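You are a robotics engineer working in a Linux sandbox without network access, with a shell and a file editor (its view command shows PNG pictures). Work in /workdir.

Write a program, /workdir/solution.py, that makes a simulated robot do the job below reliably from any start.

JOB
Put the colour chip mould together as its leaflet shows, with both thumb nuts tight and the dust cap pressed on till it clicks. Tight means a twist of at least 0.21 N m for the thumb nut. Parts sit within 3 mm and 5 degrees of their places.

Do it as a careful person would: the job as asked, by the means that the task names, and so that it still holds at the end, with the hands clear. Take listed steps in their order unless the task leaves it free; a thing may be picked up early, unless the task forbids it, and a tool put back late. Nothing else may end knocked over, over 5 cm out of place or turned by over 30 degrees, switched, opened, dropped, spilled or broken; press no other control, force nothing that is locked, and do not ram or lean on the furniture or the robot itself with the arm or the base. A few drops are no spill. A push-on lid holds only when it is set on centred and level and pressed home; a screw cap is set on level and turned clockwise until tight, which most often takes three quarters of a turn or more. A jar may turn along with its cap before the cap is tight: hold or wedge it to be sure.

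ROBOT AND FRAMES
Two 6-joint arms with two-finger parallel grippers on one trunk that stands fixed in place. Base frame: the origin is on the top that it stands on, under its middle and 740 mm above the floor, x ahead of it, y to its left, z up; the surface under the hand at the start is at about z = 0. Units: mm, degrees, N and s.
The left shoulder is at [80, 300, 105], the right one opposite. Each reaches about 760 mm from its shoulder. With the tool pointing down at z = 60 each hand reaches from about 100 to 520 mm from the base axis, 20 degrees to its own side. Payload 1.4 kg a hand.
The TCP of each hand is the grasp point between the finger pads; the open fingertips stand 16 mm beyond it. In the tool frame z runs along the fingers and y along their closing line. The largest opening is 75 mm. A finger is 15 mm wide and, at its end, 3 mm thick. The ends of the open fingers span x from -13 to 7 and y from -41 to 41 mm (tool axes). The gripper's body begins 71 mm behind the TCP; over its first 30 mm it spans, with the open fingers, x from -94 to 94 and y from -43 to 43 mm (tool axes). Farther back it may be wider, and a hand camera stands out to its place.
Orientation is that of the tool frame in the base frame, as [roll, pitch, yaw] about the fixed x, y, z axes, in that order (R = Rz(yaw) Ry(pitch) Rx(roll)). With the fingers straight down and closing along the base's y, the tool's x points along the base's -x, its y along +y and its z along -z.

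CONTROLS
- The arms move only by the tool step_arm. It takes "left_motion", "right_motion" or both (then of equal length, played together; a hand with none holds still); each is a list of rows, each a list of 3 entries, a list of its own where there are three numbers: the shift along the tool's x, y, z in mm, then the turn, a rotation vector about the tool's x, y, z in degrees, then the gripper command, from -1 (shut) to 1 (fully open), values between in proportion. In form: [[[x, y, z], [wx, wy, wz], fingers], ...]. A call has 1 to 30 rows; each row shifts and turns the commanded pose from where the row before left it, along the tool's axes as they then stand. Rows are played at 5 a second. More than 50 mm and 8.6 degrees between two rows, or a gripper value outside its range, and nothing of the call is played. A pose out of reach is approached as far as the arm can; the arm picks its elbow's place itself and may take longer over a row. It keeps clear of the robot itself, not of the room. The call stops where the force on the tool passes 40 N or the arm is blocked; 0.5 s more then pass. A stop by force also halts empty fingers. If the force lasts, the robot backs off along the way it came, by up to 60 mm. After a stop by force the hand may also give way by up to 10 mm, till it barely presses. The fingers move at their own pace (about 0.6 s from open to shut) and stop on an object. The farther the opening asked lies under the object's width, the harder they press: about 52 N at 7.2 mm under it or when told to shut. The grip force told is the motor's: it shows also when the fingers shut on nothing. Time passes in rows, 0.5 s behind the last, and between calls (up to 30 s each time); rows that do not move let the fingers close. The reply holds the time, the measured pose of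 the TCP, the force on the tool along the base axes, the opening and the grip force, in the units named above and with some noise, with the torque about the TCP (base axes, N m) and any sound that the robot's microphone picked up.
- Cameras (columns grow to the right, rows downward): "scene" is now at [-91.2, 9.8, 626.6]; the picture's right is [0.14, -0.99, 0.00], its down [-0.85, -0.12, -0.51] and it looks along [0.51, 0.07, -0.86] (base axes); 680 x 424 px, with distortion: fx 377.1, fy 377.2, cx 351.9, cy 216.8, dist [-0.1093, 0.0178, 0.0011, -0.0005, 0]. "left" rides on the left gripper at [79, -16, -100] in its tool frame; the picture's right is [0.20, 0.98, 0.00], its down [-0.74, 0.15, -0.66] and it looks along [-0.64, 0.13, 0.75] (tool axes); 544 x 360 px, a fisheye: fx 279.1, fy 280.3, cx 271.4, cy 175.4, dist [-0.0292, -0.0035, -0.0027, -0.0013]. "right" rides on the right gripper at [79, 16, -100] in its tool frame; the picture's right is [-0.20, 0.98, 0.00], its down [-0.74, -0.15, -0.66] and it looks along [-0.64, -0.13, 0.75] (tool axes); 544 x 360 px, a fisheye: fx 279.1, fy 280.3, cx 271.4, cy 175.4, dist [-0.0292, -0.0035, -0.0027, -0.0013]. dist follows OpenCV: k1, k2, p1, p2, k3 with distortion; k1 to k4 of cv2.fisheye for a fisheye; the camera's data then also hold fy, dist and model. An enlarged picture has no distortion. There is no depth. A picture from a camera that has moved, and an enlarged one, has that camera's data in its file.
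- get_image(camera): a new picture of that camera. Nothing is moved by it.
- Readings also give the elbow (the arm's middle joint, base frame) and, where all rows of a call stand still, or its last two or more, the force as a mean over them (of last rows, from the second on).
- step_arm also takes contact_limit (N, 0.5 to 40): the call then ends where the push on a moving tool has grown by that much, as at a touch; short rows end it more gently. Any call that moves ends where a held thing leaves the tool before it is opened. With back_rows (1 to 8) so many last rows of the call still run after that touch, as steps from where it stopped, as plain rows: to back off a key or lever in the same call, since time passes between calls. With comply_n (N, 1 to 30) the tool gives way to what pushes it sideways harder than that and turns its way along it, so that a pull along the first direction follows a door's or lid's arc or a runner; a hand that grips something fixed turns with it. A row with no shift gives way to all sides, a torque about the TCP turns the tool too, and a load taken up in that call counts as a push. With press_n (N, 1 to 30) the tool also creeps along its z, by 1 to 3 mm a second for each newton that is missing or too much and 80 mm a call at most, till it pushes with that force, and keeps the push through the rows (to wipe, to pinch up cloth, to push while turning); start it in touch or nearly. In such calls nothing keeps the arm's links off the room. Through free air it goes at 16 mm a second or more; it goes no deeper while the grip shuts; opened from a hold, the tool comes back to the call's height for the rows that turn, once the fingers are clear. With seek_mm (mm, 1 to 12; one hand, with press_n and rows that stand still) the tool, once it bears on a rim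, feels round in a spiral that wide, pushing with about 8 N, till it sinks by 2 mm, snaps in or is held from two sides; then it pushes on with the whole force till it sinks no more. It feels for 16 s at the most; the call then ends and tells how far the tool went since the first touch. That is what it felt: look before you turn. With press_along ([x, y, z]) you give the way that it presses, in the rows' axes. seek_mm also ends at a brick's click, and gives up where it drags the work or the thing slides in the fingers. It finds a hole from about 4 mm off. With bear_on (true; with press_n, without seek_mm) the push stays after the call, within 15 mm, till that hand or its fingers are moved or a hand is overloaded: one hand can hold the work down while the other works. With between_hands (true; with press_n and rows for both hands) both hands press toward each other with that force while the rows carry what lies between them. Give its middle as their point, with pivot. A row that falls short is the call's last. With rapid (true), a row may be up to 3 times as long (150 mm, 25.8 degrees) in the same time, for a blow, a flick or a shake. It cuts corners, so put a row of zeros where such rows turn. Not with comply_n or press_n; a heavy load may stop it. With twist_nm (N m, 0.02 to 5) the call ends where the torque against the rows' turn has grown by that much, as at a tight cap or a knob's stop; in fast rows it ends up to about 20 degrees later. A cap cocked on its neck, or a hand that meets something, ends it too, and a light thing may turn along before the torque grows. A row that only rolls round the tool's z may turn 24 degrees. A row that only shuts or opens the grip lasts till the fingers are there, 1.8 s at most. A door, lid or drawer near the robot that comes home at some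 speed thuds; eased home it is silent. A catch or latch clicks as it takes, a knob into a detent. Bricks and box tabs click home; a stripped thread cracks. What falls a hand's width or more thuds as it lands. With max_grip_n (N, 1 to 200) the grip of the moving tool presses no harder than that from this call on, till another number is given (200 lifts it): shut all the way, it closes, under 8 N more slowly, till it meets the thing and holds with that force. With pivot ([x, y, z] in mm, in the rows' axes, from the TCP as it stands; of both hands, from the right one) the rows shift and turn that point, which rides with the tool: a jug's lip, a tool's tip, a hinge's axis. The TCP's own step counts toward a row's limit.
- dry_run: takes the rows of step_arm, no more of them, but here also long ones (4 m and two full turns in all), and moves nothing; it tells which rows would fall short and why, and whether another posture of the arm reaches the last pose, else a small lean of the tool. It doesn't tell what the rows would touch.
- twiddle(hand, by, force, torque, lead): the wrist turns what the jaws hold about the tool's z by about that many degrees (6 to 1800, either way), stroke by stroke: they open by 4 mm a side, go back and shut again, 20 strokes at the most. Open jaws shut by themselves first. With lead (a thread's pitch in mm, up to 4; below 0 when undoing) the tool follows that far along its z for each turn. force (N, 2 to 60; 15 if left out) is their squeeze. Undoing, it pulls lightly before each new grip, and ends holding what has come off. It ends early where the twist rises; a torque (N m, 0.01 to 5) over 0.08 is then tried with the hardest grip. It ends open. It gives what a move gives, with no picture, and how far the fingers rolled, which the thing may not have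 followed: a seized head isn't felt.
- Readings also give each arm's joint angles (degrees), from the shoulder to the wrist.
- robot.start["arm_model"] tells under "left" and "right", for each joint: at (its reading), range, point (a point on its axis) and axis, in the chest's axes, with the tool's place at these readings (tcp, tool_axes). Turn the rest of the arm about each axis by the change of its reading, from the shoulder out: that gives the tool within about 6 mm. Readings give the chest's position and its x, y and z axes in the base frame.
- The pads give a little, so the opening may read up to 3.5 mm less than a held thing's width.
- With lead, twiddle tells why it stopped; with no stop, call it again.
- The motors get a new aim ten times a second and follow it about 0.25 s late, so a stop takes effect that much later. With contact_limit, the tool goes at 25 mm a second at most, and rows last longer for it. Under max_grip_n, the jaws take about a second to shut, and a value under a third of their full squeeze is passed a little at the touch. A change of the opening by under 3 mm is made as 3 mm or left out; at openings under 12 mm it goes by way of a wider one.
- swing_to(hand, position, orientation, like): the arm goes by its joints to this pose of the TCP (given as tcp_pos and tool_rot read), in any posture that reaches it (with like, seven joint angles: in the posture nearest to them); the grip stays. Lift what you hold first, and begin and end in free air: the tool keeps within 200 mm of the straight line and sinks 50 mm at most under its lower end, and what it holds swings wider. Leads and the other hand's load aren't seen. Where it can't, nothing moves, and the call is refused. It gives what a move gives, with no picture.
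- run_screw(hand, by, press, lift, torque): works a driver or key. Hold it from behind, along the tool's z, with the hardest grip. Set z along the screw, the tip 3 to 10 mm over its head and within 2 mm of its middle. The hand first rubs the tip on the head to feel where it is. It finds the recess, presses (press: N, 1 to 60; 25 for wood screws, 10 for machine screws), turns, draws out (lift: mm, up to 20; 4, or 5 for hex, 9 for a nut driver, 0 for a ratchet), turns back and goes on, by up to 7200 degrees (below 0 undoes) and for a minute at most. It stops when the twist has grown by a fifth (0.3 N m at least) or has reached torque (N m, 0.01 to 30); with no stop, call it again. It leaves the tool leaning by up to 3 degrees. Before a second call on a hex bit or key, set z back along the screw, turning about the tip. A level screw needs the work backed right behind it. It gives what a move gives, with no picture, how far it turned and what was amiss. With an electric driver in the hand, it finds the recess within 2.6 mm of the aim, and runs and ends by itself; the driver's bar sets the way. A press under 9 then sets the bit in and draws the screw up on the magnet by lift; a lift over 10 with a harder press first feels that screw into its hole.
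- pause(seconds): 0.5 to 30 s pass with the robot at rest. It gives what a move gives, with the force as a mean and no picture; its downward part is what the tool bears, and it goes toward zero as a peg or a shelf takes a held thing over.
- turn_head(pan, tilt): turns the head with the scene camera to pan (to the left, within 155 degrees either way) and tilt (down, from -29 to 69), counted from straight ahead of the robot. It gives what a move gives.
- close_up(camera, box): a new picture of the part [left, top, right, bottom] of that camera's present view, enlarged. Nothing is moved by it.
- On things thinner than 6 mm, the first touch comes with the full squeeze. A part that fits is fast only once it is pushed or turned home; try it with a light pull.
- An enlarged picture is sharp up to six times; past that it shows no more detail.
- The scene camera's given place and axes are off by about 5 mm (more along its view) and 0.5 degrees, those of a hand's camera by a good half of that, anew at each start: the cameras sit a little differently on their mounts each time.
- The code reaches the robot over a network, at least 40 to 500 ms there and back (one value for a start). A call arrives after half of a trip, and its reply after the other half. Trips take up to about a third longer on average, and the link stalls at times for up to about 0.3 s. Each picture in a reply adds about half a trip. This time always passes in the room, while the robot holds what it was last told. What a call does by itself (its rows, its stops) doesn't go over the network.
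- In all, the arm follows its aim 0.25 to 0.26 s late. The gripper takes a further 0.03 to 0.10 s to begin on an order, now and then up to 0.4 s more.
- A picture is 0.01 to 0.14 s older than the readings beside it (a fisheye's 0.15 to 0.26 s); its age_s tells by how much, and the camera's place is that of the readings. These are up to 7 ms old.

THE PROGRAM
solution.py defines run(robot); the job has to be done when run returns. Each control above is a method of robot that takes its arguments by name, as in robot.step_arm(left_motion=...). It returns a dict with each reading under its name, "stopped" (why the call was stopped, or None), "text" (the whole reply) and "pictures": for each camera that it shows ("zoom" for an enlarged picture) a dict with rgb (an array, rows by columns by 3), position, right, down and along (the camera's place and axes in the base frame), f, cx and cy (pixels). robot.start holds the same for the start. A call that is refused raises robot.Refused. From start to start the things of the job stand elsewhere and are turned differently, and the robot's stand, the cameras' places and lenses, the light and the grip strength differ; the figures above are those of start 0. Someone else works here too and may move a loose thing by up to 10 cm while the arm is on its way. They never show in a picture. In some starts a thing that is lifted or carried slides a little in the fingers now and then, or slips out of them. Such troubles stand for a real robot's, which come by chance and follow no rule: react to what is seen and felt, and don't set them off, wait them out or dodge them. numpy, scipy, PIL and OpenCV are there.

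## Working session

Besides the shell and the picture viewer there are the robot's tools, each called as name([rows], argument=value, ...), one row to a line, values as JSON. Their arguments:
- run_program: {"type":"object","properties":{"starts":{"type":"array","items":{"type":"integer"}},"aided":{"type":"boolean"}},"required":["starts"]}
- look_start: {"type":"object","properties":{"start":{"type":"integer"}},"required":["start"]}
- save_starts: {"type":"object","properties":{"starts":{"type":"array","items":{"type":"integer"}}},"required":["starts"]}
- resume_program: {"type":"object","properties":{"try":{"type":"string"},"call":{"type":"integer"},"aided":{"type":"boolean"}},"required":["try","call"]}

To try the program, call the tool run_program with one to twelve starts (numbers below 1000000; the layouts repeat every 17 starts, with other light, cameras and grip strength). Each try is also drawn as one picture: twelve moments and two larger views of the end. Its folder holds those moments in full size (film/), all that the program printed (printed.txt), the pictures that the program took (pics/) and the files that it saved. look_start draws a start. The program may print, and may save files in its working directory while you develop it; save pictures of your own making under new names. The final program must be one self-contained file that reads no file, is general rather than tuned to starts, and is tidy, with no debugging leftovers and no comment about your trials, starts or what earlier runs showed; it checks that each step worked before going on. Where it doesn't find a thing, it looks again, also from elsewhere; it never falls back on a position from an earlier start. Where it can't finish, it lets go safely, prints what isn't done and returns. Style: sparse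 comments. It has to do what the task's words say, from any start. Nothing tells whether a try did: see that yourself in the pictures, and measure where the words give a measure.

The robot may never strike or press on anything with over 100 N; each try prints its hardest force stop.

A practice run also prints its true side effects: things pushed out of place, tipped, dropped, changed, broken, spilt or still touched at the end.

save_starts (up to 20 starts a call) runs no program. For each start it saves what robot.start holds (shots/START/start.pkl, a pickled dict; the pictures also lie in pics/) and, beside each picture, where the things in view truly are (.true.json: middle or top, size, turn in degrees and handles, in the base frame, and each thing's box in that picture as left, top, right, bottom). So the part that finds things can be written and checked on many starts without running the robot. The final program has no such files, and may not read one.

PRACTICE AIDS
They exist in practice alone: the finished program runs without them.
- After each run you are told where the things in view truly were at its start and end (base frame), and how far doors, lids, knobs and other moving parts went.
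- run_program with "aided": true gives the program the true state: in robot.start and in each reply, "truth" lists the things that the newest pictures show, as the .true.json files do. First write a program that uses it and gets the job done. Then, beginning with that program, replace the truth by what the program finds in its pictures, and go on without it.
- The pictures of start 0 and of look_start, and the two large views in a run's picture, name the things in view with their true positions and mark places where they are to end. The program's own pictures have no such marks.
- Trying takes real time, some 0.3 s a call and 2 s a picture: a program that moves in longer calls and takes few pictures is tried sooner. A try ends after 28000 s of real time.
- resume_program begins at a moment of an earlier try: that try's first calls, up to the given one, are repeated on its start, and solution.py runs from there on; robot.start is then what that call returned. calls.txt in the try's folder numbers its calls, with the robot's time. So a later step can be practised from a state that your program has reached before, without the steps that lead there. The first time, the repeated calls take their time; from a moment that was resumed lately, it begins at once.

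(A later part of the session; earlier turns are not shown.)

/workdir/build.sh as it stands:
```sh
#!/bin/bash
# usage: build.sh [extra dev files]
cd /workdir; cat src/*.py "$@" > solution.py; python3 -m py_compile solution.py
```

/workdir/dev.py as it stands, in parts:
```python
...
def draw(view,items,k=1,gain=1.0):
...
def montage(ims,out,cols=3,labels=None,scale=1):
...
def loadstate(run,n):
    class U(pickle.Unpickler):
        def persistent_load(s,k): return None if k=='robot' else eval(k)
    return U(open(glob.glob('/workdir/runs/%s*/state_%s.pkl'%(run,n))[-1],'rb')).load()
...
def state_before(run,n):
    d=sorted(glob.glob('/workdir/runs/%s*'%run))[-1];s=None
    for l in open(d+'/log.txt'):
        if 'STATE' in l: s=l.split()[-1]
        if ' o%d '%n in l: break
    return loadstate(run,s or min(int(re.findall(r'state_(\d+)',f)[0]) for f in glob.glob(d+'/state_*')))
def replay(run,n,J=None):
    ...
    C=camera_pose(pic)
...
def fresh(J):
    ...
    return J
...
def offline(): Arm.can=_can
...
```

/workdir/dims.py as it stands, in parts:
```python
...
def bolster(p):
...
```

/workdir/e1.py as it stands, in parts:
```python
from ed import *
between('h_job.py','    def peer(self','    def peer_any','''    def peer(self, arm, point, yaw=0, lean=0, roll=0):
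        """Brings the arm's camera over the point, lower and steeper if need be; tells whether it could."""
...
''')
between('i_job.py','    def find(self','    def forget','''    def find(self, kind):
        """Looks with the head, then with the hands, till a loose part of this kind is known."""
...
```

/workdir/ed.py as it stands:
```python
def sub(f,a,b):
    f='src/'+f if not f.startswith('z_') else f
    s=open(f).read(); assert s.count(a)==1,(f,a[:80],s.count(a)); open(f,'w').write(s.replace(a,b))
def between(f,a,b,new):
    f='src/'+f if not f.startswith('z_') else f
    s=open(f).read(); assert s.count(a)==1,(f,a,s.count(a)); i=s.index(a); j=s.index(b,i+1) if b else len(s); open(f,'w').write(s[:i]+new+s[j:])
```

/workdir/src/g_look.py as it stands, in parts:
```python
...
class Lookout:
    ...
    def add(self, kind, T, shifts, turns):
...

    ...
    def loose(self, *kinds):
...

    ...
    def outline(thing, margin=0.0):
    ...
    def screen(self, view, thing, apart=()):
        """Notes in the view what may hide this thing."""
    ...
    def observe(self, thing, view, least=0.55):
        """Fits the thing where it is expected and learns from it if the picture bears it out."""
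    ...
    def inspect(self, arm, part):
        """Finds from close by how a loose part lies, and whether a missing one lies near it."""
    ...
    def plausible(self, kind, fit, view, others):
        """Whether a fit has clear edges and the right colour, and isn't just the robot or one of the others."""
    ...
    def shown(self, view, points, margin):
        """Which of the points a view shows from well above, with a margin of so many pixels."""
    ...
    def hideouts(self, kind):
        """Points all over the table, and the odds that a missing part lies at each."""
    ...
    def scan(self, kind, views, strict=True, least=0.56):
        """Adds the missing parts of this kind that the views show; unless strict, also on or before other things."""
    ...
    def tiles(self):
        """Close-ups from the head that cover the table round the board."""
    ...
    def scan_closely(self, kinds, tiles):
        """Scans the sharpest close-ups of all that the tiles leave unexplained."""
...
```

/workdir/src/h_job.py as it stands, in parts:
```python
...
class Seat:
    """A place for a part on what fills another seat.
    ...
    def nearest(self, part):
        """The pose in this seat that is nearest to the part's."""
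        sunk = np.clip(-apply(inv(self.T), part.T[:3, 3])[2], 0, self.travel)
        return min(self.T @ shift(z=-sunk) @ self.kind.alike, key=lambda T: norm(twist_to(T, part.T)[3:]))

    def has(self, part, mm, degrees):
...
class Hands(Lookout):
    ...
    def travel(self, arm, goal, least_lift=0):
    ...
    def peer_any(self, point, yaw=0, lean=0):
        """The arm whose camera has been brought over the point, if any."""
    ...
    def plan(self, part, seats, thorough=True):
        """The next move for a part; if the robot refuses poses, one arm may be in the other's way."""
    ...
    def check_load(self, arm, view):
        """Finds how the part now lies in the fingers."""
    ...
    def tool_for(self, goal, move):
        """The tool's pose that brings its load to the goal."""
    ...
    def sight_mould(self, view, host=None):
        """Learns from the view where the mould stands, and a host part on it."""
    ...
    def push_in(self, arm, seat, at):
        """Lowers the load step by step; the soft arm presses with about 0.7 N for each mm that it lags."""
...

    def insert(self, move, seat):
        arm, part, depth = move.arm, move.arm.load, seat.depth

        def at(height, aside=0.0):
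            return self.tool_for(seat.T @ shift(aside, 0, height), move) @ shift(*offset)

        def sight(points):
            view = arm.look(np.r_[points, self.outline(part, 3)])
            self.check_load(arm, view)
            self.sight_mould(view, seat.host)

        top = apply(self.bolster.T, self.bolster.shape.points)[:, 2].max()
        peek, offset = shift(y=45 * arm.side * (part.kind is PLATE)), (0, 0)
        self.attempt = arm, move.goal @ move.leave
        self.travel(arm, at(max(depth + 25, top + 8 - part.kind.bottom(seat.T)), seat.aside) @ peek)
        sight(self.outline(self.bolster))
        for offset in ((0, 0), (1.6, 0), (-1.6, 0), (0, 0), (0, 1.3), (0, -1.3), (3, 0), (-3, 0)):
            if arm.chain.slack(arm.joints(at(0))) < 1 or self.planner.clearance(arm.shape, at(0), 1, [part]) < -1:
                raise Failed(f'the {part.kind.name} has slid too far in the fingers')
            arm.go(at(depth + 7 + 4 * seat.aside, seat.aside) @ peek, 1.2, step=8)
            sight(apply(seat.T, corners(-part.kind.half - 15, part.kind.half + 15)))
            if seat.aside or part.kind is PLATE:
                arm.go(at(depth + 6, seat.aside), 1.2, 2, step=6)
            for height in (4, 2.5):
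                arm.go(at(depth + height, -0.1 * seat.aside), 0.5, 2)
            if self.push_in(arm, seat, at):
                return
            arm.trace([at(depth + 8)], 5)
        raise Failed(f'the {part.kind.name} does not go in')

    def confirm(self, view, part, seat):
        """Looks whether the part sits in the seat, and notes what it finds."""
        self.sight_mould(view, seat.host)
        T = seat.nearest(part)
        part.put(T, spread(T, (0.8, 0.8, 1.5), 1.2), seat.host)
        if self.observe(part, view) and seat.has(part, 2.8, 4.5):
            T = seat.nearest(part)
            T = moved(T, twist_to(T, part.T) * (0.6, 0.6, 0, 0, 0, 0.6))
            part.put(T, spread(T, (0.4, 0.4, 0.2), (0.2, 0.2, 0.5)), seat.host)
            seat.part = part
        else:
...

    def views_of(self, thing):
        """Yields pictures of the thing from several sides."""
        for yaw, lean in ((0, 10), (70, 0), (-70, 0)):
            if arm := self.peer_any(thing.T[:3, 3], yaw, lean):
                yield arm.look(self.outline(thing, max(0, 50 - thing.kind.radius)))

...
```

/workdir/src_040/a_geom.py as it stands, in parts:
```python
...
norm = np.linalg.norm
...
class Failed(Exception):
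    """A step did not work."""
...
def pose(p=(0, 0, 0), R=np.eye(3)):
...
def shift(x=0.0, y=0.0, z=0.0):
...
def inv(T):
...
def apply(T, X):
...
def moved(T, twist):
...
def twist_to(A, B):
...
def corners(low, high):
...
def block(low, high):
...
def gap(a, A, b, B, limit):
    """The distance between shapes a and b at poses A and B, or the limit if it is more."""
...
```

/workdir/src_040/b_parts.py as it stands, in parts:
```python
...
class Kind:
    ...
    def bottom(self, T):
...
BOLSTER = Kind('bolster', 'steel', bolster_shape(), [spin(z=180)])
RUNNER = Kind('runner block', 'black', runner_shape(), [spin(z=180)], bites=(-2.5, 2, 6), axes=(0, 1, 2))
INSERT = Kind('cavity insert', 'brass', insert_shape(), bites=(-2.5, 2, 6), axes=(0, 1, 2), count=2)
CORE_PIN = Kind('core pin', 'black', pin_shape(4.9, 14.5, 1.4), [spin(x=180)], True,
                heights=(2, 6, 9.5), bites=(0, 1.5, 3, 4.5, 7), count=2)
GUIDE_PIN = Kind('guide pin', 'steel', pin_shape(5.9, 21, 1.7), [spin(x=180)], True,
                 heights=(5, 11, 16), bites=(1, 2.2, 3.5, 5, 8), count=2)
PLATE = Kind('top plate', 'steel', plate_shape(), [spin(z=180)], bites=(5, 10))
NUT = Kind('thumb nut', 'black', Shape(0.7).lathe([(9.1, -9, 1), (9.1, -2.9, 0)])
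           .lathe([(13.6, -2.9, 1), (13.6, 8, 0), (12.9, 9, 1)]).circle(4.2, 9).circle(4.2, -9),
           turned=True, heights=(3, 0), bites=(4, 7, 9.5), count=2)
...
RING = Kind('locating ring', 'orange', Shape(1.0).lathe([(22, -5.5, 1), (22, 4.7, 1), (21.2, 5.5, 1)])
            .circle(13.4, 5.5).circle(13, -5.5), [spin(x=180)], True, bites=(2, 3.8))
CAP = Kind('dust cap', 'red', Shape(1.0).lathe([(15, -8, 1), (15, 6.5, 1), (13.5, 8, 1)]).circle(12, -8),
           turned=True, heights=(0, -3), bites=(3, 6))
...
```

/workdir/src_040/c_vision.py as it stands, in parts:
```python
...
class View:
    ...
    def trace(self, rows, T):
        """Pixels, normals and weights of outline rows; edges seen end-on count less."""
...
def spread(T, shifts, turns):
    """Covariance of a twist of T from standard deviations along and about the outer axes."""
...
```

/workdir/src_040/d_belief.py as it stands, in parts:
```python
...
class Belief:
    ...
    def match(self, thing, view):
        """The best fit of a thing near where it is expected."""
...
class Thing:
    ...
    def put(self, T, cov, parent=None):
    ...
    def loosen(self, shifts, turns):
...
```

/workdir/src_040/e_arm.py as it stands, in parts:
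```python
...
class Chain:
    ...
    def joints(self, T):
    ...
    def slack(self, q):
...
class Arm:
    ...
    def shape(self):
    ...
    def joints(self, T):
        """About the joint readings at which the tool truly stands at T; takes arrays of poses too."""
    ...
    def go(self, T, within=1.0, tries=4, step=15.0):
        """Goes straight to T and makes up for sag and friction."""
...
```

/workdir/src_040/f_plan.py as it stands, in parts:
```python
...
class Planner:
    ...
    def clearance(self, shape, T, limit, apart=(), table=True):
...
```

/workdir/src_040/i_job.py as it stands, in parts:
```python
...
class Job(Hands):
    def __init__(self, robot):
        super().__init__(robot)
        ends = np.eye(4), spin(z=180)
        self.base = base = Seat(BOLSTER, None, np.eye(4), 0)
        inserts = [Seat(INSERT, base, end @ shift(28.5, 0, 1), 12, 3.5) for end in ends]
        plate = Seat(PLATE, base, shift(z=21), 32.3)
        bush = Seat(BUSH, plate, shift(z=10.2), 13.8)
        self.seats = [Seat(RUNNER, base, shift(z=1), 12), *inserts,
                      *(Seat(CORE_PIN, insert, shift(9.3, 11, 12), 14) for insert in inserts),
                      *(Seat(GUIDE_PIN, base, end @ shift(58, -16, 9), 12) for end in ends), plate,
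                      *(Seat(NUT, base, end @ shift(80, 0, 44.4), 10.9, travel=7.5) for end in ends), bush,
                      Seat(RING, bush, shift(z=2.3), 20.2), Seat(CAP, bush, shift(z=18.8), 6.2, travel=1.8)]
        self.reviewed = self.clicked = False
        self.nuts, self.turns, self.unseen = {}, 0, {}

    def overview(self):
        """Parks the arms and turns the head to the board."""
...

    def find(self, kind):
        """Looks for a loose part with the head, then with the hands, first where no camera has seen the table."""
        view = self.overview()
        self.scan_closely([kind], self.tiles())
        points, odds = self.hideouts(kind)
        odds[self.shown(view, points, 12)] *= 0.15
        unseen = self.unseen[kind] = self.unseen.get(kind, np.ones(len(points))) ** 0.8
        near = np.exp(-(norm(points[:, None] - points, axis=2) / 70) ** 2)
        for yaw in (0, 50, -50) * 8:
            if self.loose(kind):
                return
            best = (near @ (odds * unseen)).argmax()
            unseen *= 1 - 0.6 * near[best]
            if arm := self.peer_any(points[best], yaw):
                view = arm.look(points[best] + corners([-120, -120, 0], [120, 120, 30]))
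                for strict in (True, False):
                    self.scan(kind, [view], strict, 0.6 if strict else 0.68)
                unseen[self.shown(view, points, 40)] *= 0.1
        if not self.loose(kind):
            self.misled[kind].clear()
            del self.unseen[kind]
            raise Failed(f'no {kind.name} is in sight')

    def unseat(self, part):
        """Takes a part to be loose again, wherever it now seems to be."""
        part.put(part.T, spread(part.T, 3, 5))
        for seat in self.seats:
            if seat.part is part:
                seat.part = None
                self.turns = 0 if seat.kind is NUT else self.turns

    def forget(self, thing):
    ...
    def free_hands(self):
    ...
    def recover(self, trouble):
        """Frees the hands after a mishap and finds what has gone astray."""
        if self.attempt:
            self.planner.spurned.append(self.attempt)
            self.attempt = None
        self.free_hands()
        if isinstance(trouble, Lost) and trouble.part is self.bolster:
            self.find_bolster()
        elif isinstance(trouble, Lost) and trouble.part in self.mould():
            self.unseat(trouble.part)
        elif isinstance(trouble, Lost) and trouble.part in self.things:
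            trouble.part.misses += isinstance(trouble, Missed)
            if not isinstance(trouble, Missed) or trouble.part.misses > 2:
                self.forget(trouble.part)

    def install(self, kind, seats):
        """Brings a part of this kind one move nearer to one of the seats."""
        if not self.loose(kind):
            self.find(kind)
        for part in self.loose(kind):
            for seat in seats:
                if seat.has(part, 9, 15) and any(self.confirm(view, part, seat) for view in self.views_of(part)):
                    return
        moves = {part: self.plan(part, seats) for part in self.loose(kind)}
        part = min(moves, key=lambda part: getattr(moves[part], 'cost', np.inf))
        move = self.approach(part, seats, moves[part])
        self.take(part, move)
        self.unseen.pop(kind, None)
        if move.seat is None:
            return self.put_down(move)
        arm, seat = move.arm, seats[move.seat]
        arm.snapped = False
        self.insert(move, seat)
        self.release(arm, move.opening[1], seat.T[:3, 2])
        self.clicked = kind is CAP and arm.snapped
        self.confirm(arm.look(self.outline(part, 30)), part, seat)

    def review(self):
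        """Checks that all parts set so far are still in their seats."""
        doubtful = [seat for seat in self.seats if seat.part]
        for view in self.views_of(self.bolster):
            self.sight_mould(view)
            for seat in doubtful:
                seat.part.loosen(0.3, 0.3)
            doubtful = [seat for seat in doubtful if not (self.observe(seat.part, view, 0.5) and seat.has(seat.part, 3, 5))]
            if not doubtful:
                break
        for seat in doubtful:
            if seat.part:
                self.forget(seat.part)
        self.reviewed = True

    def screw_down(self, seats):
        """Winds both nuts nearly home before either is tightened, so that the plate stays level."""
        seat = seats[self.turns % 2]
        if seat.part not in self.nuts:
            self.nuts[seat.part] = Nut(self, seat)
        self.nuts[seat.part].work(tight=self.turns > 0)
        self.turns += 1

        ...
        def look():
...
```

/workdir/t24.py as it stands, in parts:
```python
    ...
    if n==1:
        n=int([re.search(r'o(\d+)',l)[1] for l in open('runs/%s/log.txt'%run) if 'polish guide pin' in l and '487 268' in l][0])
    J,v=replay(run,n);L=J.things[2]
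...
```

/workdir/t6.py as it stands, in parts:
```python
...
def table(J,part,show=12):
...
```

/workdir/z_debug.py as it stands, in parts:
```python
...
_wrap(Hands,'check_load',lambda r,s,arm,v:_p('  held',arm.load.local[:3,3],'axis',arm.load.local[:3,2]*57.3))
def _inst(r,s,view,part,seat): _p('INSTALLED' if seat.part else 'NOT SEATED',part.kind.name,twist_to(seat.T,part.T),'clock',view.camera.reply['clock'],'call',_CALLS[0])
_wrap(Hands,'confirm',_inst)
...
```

```bash
cd /workdir && python3 - <<'E'
from ed import *
sub('h_job.py','''        sunk = np.clip(-apply(inv(self.T), part.T[:3, 3])[2], 0, self.travel)
        return min(self.T @ shift(z=-sunk) @ self.kind.alike, key=lambda T: norm(twist_to(T, part.T)[3:]))''',
'''        off = np.clip(apply(inv(self.T), part.T[:3, 3]), (-self.play, 0, -self.travel), (self.play, 0, 0))
        return min(self.T @ pose(off) @ self.kind.alike, key=lambda T: norm(twist_to(T, part.T)[3:]))''')
between('h_job.py','''    def insert(self, move, seat):''','''    def views_of''','''    def insert(self, move, seat):
        arm, part, depth = move.arm, move.arm.load, seat.depth

        def at(height, aside=0.0):
            return self.tool_for(seat.T @ shift(aside, 0, height), move) @ shift(*offset)

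        def sight(points):
            view = arm.look(np.r_[points, self.outline(part, 3)])
            self.check_load(arm, view)
            self.sight_mould(view, seat.host)

        def near(height, aside, within):
            arm.go(at(height, aside), within, 2, step=6)
            if self.height(arm, seat) > height + 5:
                raise Failed(f'something is in the way of the {part.kind.name}')

        top = apply(self.bolster.T, self.bolster.shape.points)[:, 2].max()
        peek, offset = shift(y=45 * arm.side * (part.kind is PLATE)), (0, 0)
        self.attempt = arm, move.goal @ move.leave
        self.travel(arm, at(max(depth + 25, top + 8 - part.kind.bottom(seat.T)), seat.aside) @ peek)
        sight(self.outline(self.bolster))
        for offset in ((0, 0), (1.6, 0), (-1.6, 0), (0, 0), (0, 1.3), (0, -1.3), (3, 0), (-3, 0)):
            if arm.chain.slack(arm.joints(at(0))) < 1 or self.planner.clearance(arm.shape, at(0), 1, [part]) < -1:
                raise Failed(f'the {part.kind.name} has slid too far in the fingers')
            arm.go(at(depth + 7 + 2 * seat.aside, seat.aside) @ peek, 1.2, step=8)
            sight(apply(seat.T, corners(-part.kind.half - 15, part.kind.half + 15)))
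            if seat.aside or part.kind is PLATE:
                near(depth + 6, seat.aside, 1.2)
            for height in (4, 2.5):
                near(depth + height, -0.1 * seat.aside, 0.5)
            if self.push_in(arm, seat, at):
                if seat.aside:   # slides it against the pocket's end
                    arm.trace([at(-1, seat.aside), at(-1, 1)], 3)
                return
            arm.trace([at(depth + 8)], 5)
        raise Failed(f'the {part.kind.name} does not go in')

    def confirm(self, view, part, seat):
        """Looks whether the part sits in the seat, and notes what it finds."""
        def doubt(across, along, lean, twist):
            return np.diag(np.square([across + seat.play / 2, across, along, lean, lean, twist]))

        self.sight_mould(view, seat.host)
        part.put(seat.nearest(part), doubt(0.8, 1.5, 1.2, 1.2), seat.host)
        if self.observe(part, view) and seat.has(part, 2.8, 4.5):
            T = seat.nearest(part)
            part.put(moved(T, twist_to(T, part.T) * (0.6, 0.6, 0, 0, 0, 0.6)), doubt(0.4, 0.2, 0.2, 0.5), seat.host)
            seat.part = part
        else:
            part.put(part.T, spread(part.T, 3, 5))
        return seat.part

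''')
sub('i_job.py','''shift(28.5, 0, 1), 12, 3.5) for end''','''shift(28.5, 0, 1), 12, aside=6.5, play=1.5) for end''')
sub('i_job.py','''[Seat(RUNNER, base, shift(z=1), 12), *inserts,''','''[Seat(RUNNER, base, shift(z=1), 12, play=3), *inserts,''')
sub('i_job.py','''        plate = Seat(PLATE, base''','''        self.lid = plate = Seat(PLATE, base''')
between('i_job.py','''    def find(self, kind):''','''    def unseat''','''    def find(self, kind):
        """Looks for a missing part with the head, then with the hands, first where no camera has seen the table."""
        view, missing = self.overview(), self.missing(kind)
        self.scan_closely([kind], self.tiles())
        points, odds = self.hideouts(kind)
        odds[self.shown(view, points, 12)] *= 0.15
        unseen = self.unseen[kind] = self.unseen.get(kind, np.ones(len(points))) ** 0.8
        near = np.exp(-(norm(points[:, None] - points, axis=2) / 70) ** 2)
        for yaw in (0, 50, -50) * 8:
            if self.missing(kind) < missing:
                return
            best = (near @ (odds * unseen)).argmax()
            unseen *= 1 - 0.6 * near[best]
            if arm := self.peer_any(points[best], yaw):
                view = arm.look(points[best] + corners([-120, -120, 0], [120, 120, 30]))
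                for strict in (True, False):
                    self.scan(kind, [view], strict, 0.6 if strict else 0.68)
                unseen[self.shown(view, points, 40)] *= 0.1
        if self.missing(kind) == missing:
            self.misled[kind].clear()
            del self.unseen[kind]
            raise Failed(f'a {kind.name} is not in sight')

''')
sub('i_job.py','''        self.free_hands()
        if isinstance(trouble, Lost) and trouble.part is self.bolster:''','''        laden = any(arm.load for arm in self.arms)
        self.free_hands()
        if isinstance(trouble, Lost) and trouble.part is self.bolster:''')
sub('i_job.py','''                self.forget(trouble.part)

''','''                self.forget(trouble.part)
        if laden and not self.lid.part:
            self.review()

''')
sub('i_job.py','''        if not self.loose(kind):
            self.find(kind)
        for part''','''        dropped = self.missing(kind) and any(doubt < 1 for _, doubt in self.misled[kind])
        if dropped or not self.loose(kind):
            self.find(kind)
        for part''')
sub('i_job.py','''        moves = {part: self.plan(part, seats) for part in self.loose(kind)}
''','''        astray = [part for part in self.loose(kind) if gap(part.shape, part.T, BOLSTER.shape, self.bolster.T, 9) < 0]
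        moves = {part: self.plan(part, seats) for part in astray or self.loose(kind)}
''')
between('i_job.py','''    def review(self):''','''    def screw_down''','''    def review(self):
        """Checks that all parts set so far are still in their seats."""
        doubtful = [seat for seat in self.seats if seat.part]
        complete = len(doubtful) == self.seats.index(self.lid)
        for view in self.views_of(self.bolster):
            self.sight_mould(view)
            for seat in doubtful:
                seat.part.loosen(0.3, 0.3)
            doubtful = [seat for seat in doubtful if not (self.observe(seat.part, view, 0.5) and seat.has(seat.part, 3, 5))]
            if not doubtful:
                break
        for seat in doubtful:
            self.unseat(seat.part)
        self.reviewed = complete

''')
E
grep -n "doubt" src/i_job.py
```

```text
118:        dropped = self.missing(kind) and any(doubt < 1 for _, doubt in self.misled[kind])
142:        doubtful = [seat for seat in self.seats if seat.part]
143:        complete = len(doubtful) == self.seats.index(self.lid)
146:            for seat in doubtful:
148:            doubtful = [seat for seat in doubtful if not (self.observe(seat.part, view, 0.5) and seat.has(seat.part, 3, 5))]
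149:            if not doubtful:
151:        for seat in doubtful:
```

```bash
cd /workdir && python3 - <<'E'
from ed import *
sub('i_job.py','''        self.lid = plate = Seat(PLATE, base''','''        plate = Seat(PLATE, base''')
between('i_job.py','''        self.seats = [Seat(RUNNER''','''        self.reviewed = self.clicked''','''        self.inner = [Seat(RUNNER, base, shift(z=1), 12, play=3), *inserts,
                      *(Seat(CORE_PIN, insert, shift(9.3, 11, 12), 14) for insert in inserts),
                      *(Seat(GUIDE_PIN, base, end @ shift(58, -16, 9), 12) for end in ends)]
        self.seats = [*self.inner, plate,
                      *(Seat(NUT, base, end @ shift(80, 0, 44.4), 10.9, travel=7.5) for end in ends), bush,
                      Seat(RING, bush, shift(z=2.3), 20.2), Seat(CAP, bush, shift(z=18.8), 6.2, travel=1.8)]
''')
sub('i_job.py','''        if laden and not self.lid.part:''','''        if laden and not self.reviewed:''')
sub('i_job.py','''        doubtful = [seat for seat in self.seats if seat.part]
        complete = len(doubtful) == self.seats.index(self.lid)
''','''        doubtful = [seat for seat in self.inner if seat.part]
        complete = doubtful == self.inner
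''')
sub('i_job.py','''        astray = [part for part in self.loose(kind) if gap(part.shape, part.T, BOLSTER.shape, self.bolster.T, 9) < 0]
''','''        astray = [part for part in self.loose(kind)
                  if (np.abs(apply(inv(self.bolster.T), part.T[:3, 3])) < BOLSTER.half)[:2].all()]
''')
E
cat > t27.py <<'E'
from dev import *
import time
offline();ims=[]
class A:
    def __init__(s,v): s.v=v
    def look(s,p): return s.v
for run,n,kind,strict in (('040_start171',67,INSERT,0),('040_start171',69,INSERT,0),('040_start171',71,INSERT,0),('040_start171',74,INSERT,0),('040_start174',44,RUNNER,0),('040_start174',48,RUNNER,0),('040_start174',51,RUNNER,0),('040_start177',76,INSERT,0)):
    J,v=replay(run,n);fresh(J)
    for t in list(J.loose(kind)): J.things.remove(t)
    J.sight_mould(v)
    J.scan(kind,[v],False,0.68)
    P=J.loose(kind)
    print(run,n,[(twist_to(J.bolster.T,p.T)) for p in P])
    for p in P:
        J.scan=lambda *a,**k:None
        try: J.inspect(A(v),p);print('   insp',twist_to(J.bolster.T,p.T),J.belief.x[p.shrink])
        except Lost: print('   LOST')
    v.block([]);ims.append(draw(v,[(p.shape,p.T) for p in P]))
montage(ims,'v/a.png',4,scale=.7)
E
python3 t27.py
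```

```text
040_start171 67 []
040_start171 69 []
040_start171 71 [array([24.01, -0.01,  1.68, -0.19, -0.01,  0.01])]
   insp [24.03 -0.01  1.67 -0.19 -0.01  0.  ] [-0.]
040_start171 74 []
040_start174 44 []
040_start174 48 [array([  -2.58,    0.77,   -1.47,   -0.97,   -0.15, -178.83])]
   insp [-2.8   0.66 -1.15 -0.16  0.67  1.13] [0.]
040_start174 51 [array([ -4.02,  -3.38,   2.44, 171.  ,   2.24,  -0.42])]
   insp [-4.05 -1.12 -0.43  0.21 -0.01  1.32] [0.]
040_start177 76 [array([ -22.23,    2.41,   21.28, -116.67,  114.71,  -15.76])]
   insp [ -22.19    2.4    21.23 -116.67  114.72  -15.76] [-0.]
```

View /workdir/v/a.png

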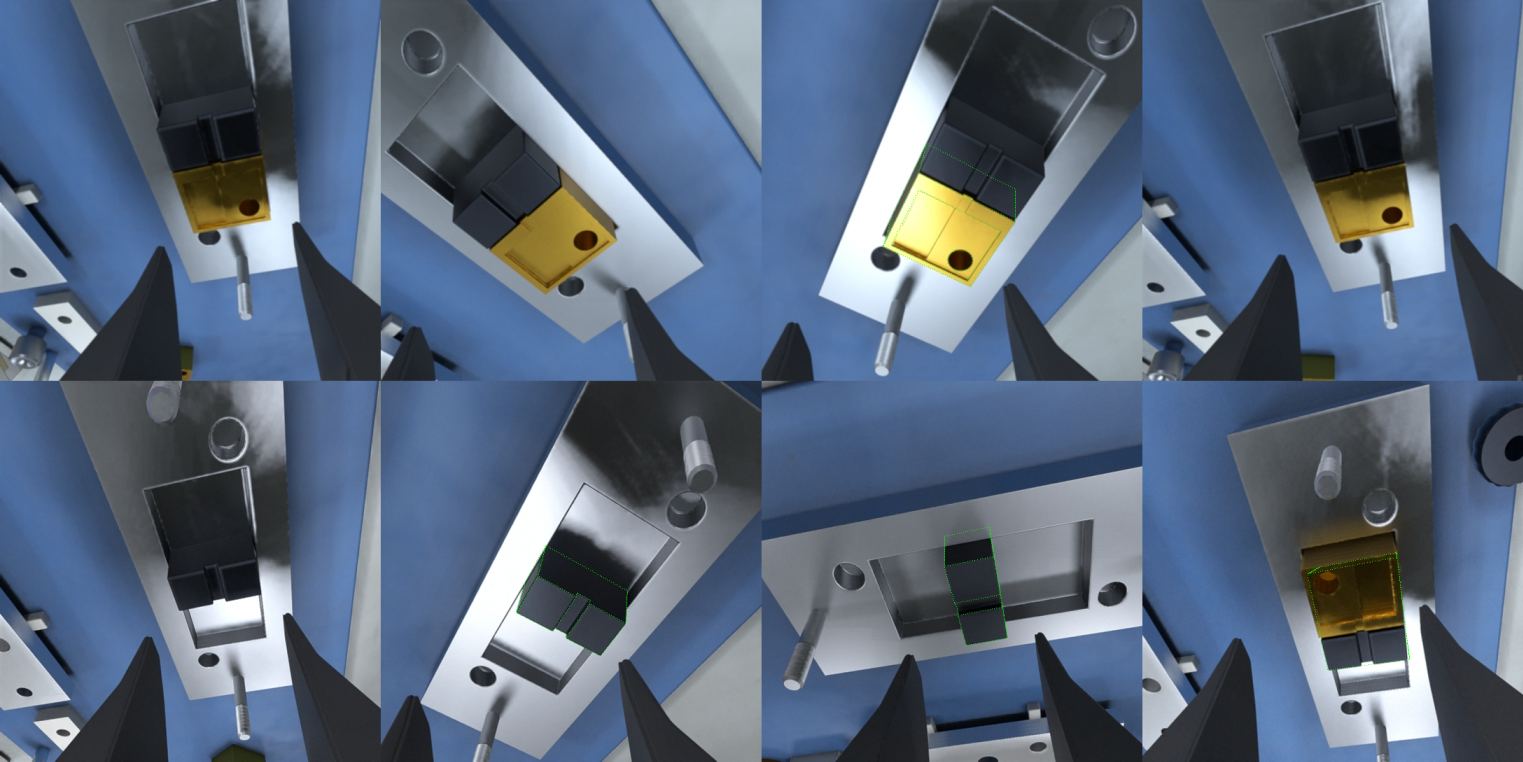

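```bash
cd /workdir && cat > t28.py <<'E'
from dev import *
offline()
R=defaultdict(list)
def ghost(J,v,seat):
    p=J.add(seat.kind,seat.T@shift(z=seat.depth/5),(2,2,seat.depth/3),3)
    J.screen(v,p);f=J.belief.match(p,v);ok=f.seen and J.plausible(seat.kind,f,v,[])
    J.things.remove(p);return round(f.score,2)*(f.surprise<40)*(1 if ok else -1)
for run in ('040_start173','040_start184','040_start182','040_start180','040_start174','040_start186'):
    L=open('runs/%s/log.txt'%run).read().split('\n')
    for i,l in enumerate(L):
        if 'INSTALLED' in l:
            n=int(re.findall(r' o(\d+) ',L[i-1])[0]);call=int(l.split()[-1])
            if not glob.glob('runs/%s/state_%d.pkl'%(run,call)): continue
            J,v=replay(run,n,loadstate(run,call))
            name=l.split('INSTALLED ')[1].split(' [')[0]
            before=state_before(run,n)
            seat=[s for s,b in zip(J.seats,before.seats) if s.part and not b.part]
            if not seat: continue
            seat=seat[0]
            for s in J.seats:
                if not s.part and s.host and s.kind is not PLATE and (s in J.inner or J.seats[7].part): R['neg',s.kind.name].append(ghost(J,v,s))
            J.things.remove(seat.part)
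            R['pos',seat.kind.name].append(ghost(J,v,seat))
for k in sorted(R,key=lambda k:k[::-1]): print(k,sorted(R[k],key=abs)[-14:])
E
time python3 t28.py
```

```text
Traceback (most recent call last):
  File "/workdir/t28.py", line 21, in <module>
    if not s.part and s.host and s.kind is not PLATE and (s in J.inner or J.seats[7].part): R['neg',s.kind.name].append(ghost(J,v,s))
                                                               ^^^^^^^
AttributeError: 'Job' object has no attribute 'inner'. Did you mean: 'insert'?

real	0m2.772s
user	0m2.461s
sys	0m0.170s
```

```bash
cd /workdir && sed -i 's/s in J.inner/s in J.seats[:7]/' t28.py && time python3 t28.py
```

```text
('neg', 'cavity insert') [np.float64(-0.42), np.float64(-0.45), np.float64(-0.45), np.float64(-0.47), np.float64(-0.47), np.float64(-0.51), np.float64(-0.58), np.float64(-0.6), np.float64(-0.64), np.float64(-0.65), np.float64(-0.67), np.float64(-0.7), np.float64(-0.72), np.float64(-0.86)]
('pos', 'cavity insert') [np.float64(0.84), np.float64(0.87), np.float64(0.88), np.float64(0.89), np.float64(0.89), np.float64(0.89), np.float64(0.91), np.float64(0.91), np.float64(0.93), np.float64(0.93), np.float64(0.94), np.float64(0.94)]
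('neg', 'core pin') [np.float64(0.65), np.float64(-0.65), np.float64(-0.66), np.float64(0.66), np.float64(-0.67), np.float64(-0.68), np.float64(-0.68), np.float64(-0.68), np.float64(-0.68), np.float64(-0.68), np.float64(-0.69), np.float64(-0.73), np.float64(-0.73), np.float64(-0.77)]
('pos', 'core pin') [np.float64(0.0), np.float64(-0.3), np.float64(-0.45), np.float64(-0.52), np.float64(-0.59), np.float64(0.75), np.float64(0.76), np.float64(0.76), np.float64(0.76), np.float64(0.78), np.float64(0.82), np.float64(0.87)]
('neg', 'dust cap') [np.float64(-0.22), np.float64(-0.26), np.float64(-0.27), np.float64(-0.29), np.float64(-0.3), np.float64(-0.3), np.float64(-0.31), np.float64(-0.43), np.float64(-0.44), np.float64(-0.45), np.float64(-0.45), np.float64(-0.51)]
('pos', 'dust cap') [np.float64(0.76), np.float64(0.78), np.float64(0.8), np.float64(0.82), np.float64(0.84), np.float64(0.87)]
('neg', 'guide pin') [np.float64(0.6), np.float64(0.6), np.float64(0.61), np.float64(0.61), np.float64(0.61), np.float64(-0.62), np.float64(0.62), np.float64(0.63), np.float64(0.64), np.float64(-0.64), np.float64(0.65), np.float64(0.66), np.float64(0.66), np.float64(-0.67)]
('pos', 'guide pin') [np.float64(0.0), np.float64(0.7), np.float64(0.77), np.float64(0.79), np.float64(0.8), np.float64(0.8), np.float64(0.81), np.float64(0.87), np.float64(0.87), np.float64(0.89), np.float64(0.89), np.float64(0.92)]
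('neg', 'locating ring') [np.float64(-0.2), np.float64(-0.22), np.float64(-0.23), np.float64(-0.23), np.float64(-0.24), np.float64(-0.24)]
('pos', 'locating ring') [np.float64(0.77), np.float64(0.8), np.float64(0.81), np.float64(0.82), np.float64(0.82), np.float64(0.83)]
('pos', 'runner block') [np.float64(0.0), np.float64(-0.38), np.float64(0.81), np.float64(0.81), np.float64(0.82), np.float64(0.84)]
('neg', 'sprue bush') [np.float64(-0.17), np.float64(-0.21), np.float64(-0.22), np.float64(-0.23), np.float64(-0.28), np.float64(-0.28), np.float64(-0.33), np.float64(-0.35), np.float64(-0.36), np.float64(-0.36), np.float64(-0.36), np.float64(-0.4), np.float64(-0.58), np.float64(-0.83)]
('pos', 'sprue bush') [np.float64(0.83), np.float64(0.83), np.float64(0.84), np.float64(0.85), np.float64(0.88), np.float64(0.89)]
('neg', 'thumb nut') [np.float64(-0.22), np.float64(-0.24), np.float64(-0.25), np.float64(-0.25), np.float64(-0.27), np.float64(-0.3), np.float64(-0.31), np.float64(-0.32), np.float64(-0.32), np.float64(-0.38), np.float64(-0.38), np.float64(-0.39), np.float64(-0.47), np.float64(-0.71)]
('pos', 'thumb nut') [np.float64(0.67), np.float64(0.7), np.float64(0.7), np.float64(0.7), np.float64(0.7), np.float64(0.73), np.float64(0.73), np.float64(0.74), np.float64(0.74), np.float64(0.75), np.float64(0.76), np.float64(0.77)]
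('pos', 'top plate') [np.float64(0.86), np.float64(0.86), np.float64(0.87), np.float64(0.87), np.float64(0.87), np.float64(0.89)]
real	1m10.173s
user	1m9.007s
sys	0m0.538s
```

```bash
cd /workdir && python3 - <<'E'
from ed import *
sub('i_job.py','''    def find(self, kind):
        """Looks for a missing part with the head, then with the hands, first where no camera has seen the table."""
        view, missing = self.overview(), self.missing(kind)
        self.scan_closely([kind], self.tiles())
''','''    def find_in(self, seat):
        """Looks whether a missing part has fallen into this seat."""
        part = self.add(seat.kind, seat.T @ shift(z=seat.depth / 5), 0, 0)
        part.put(part.T, spread(part.T, (1.5, 1.5, seat.depth / 3), 3), seat.host)
        try:
            for view in self.views_of(part):
                self.screen(view, part)
                fit = self.belief.match(part, view)
                if fit.score > 0.68 and self.plausible(seat.kind, fit, view, []):
                    return self.add(seat.kind, fit.T, 3, 5)
        finally:
            self.things.remove(part)

    def find(self, kind, seats):
        """Looks for a missing part with the head, then with the hands, first where no camera has seen the table."""
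        view, missing = self.overview(), self.missing(kind)
        self.scan_closely([kind], self.tiles())
        for seat in seats:
            if self.missing(kind) == missing and any(norm(seat.T[:3, 3] - spot) < 100 for spot, _ in self.misled[kind]):
                self.find_in(seat)
''')
sub('i_job.py','''            self.find(kind)
''','''            self.find(kind, seats)
''')
E
sed -i 's/p=J.add(seat.kind,seat.T@shift(z=seat.depth\/5),(2,2,seat.depth\/3),3)/p=J.add(seat.kind,seat.T@shift(z=seat.depth\/5),0,0);p.put(p.T,spread(p.T,(1.5,1.5,seat.depth\/3),3),seat.host)/; s/return round(f.score,2)\*(f.surprise<40)/return float(round(f.score,2))/' t28.py && python3 t28.py
```

```text
('neg', 'cavity insert') [-0.44, -0.45, -0.45, -0.46, -0.48, -0.5, -0.51, -0.57, -0.63, -0.64, -0.64, -0.65, -0.66, -0.88]
('pos', 'cavity insert') [0.84, 0.87, 0.88, 0.88, 0.89, 0.89, 0.91, 0.91, 0.93, 0.93, 0.94, 0.94]
('neg', 'core pin') [-0.65, -0.66, -0.66, -0.67, 0.67, -0.68, -0.68, -0.68, -0.68, -0.69, -0.69, -0.73, -0.74, -0.78]
('pos', 'core pin') [-0.3, -0.36, -0.46, -0.51, -0.59, 0.74, 0.76, 0.76, 0.76, 0.78, 0.82, 0.87]
('neg', 'dust cap') [-0.21, -0.22, -0.23, -0.26, -0.27, -0.29, -0.31, -0.43, -0.45, -0.46, -0.49, -0.49]
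('pos', 'dust cap') [0.76, 0.78, 0.8, 0.82, 0.85, 0.87]
('neg', 'guide pin') [0.59, 0.6, 0.6, -0.61, 0.61, 0.63, 0.63, 0.63, 0.64, 0.64, 0.65, 0.66, -0.69, -0.75]
('pos', 'guide pin') [-0.45, 0.64, 0.77, 0.77, 0.79, 0.8, 0.81, 0.88, 0.88, 0.89, 0.89, 0.92]
('neg', 'locating ring') [-0.13, -0.14, -0.15, -0.19, -0.21, -0.27]
('pos', 'locating ring') [0.77, 0.8, 0.81, 0.82, 0.82, 0.83]
('pos', 'runner block') [-0.44, 0.79, 0.81, 0.81, 0.82, 0.84]
('neg', 'sprue bush') [-0.2, -0.21, -0.21, -0.23, -0.23, -0.28, -0.29, -0.31, -0.35, -0.35, -0.38, -0.38, -0.45, -0.52]
('pos', 'sprue bush') [0.83, 0.83, 0.84, 0.85, 0.88, 0.89]
('neg', 'thumb nut') [-0.2, -0.23, -0.24, -0.24, -0.25, -0.25, -0.27, -0.28, -0.28, -0.34, -0.36, -0.46, -0.46, -0.73]
('pos', 'thumb nut') [0.67, 0.7, 0.7, 0.7, 0.7, 0.73, 0.73, 0.74, 0.74, 0.75, 0.76, 0.77]
('pos', 'top plate') [0.85, 0.86, 0.86, 0.87, 0.87, 0.89]
```

```bash
cd /workdir && sed -i 's/if fit.score > 0.68 and self.plausible(seat.kind/if fit.score > 0.7 and self.plausible(seat.kind/' src/i_job.py && rm -rf src_040 && cp -r src src_041 && ./build.sh z_debug.py && python3 -c "
import solution" && rm -f log.txt && python3 -m pyflakes solution.py 2>&1 | head; du -sh runs; df -h /workdir | tail -1
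```

```text
python3.13: No module named pyflakes
5.9G	runs
/dev/vda        252G  7.5G   74G  10% /
```

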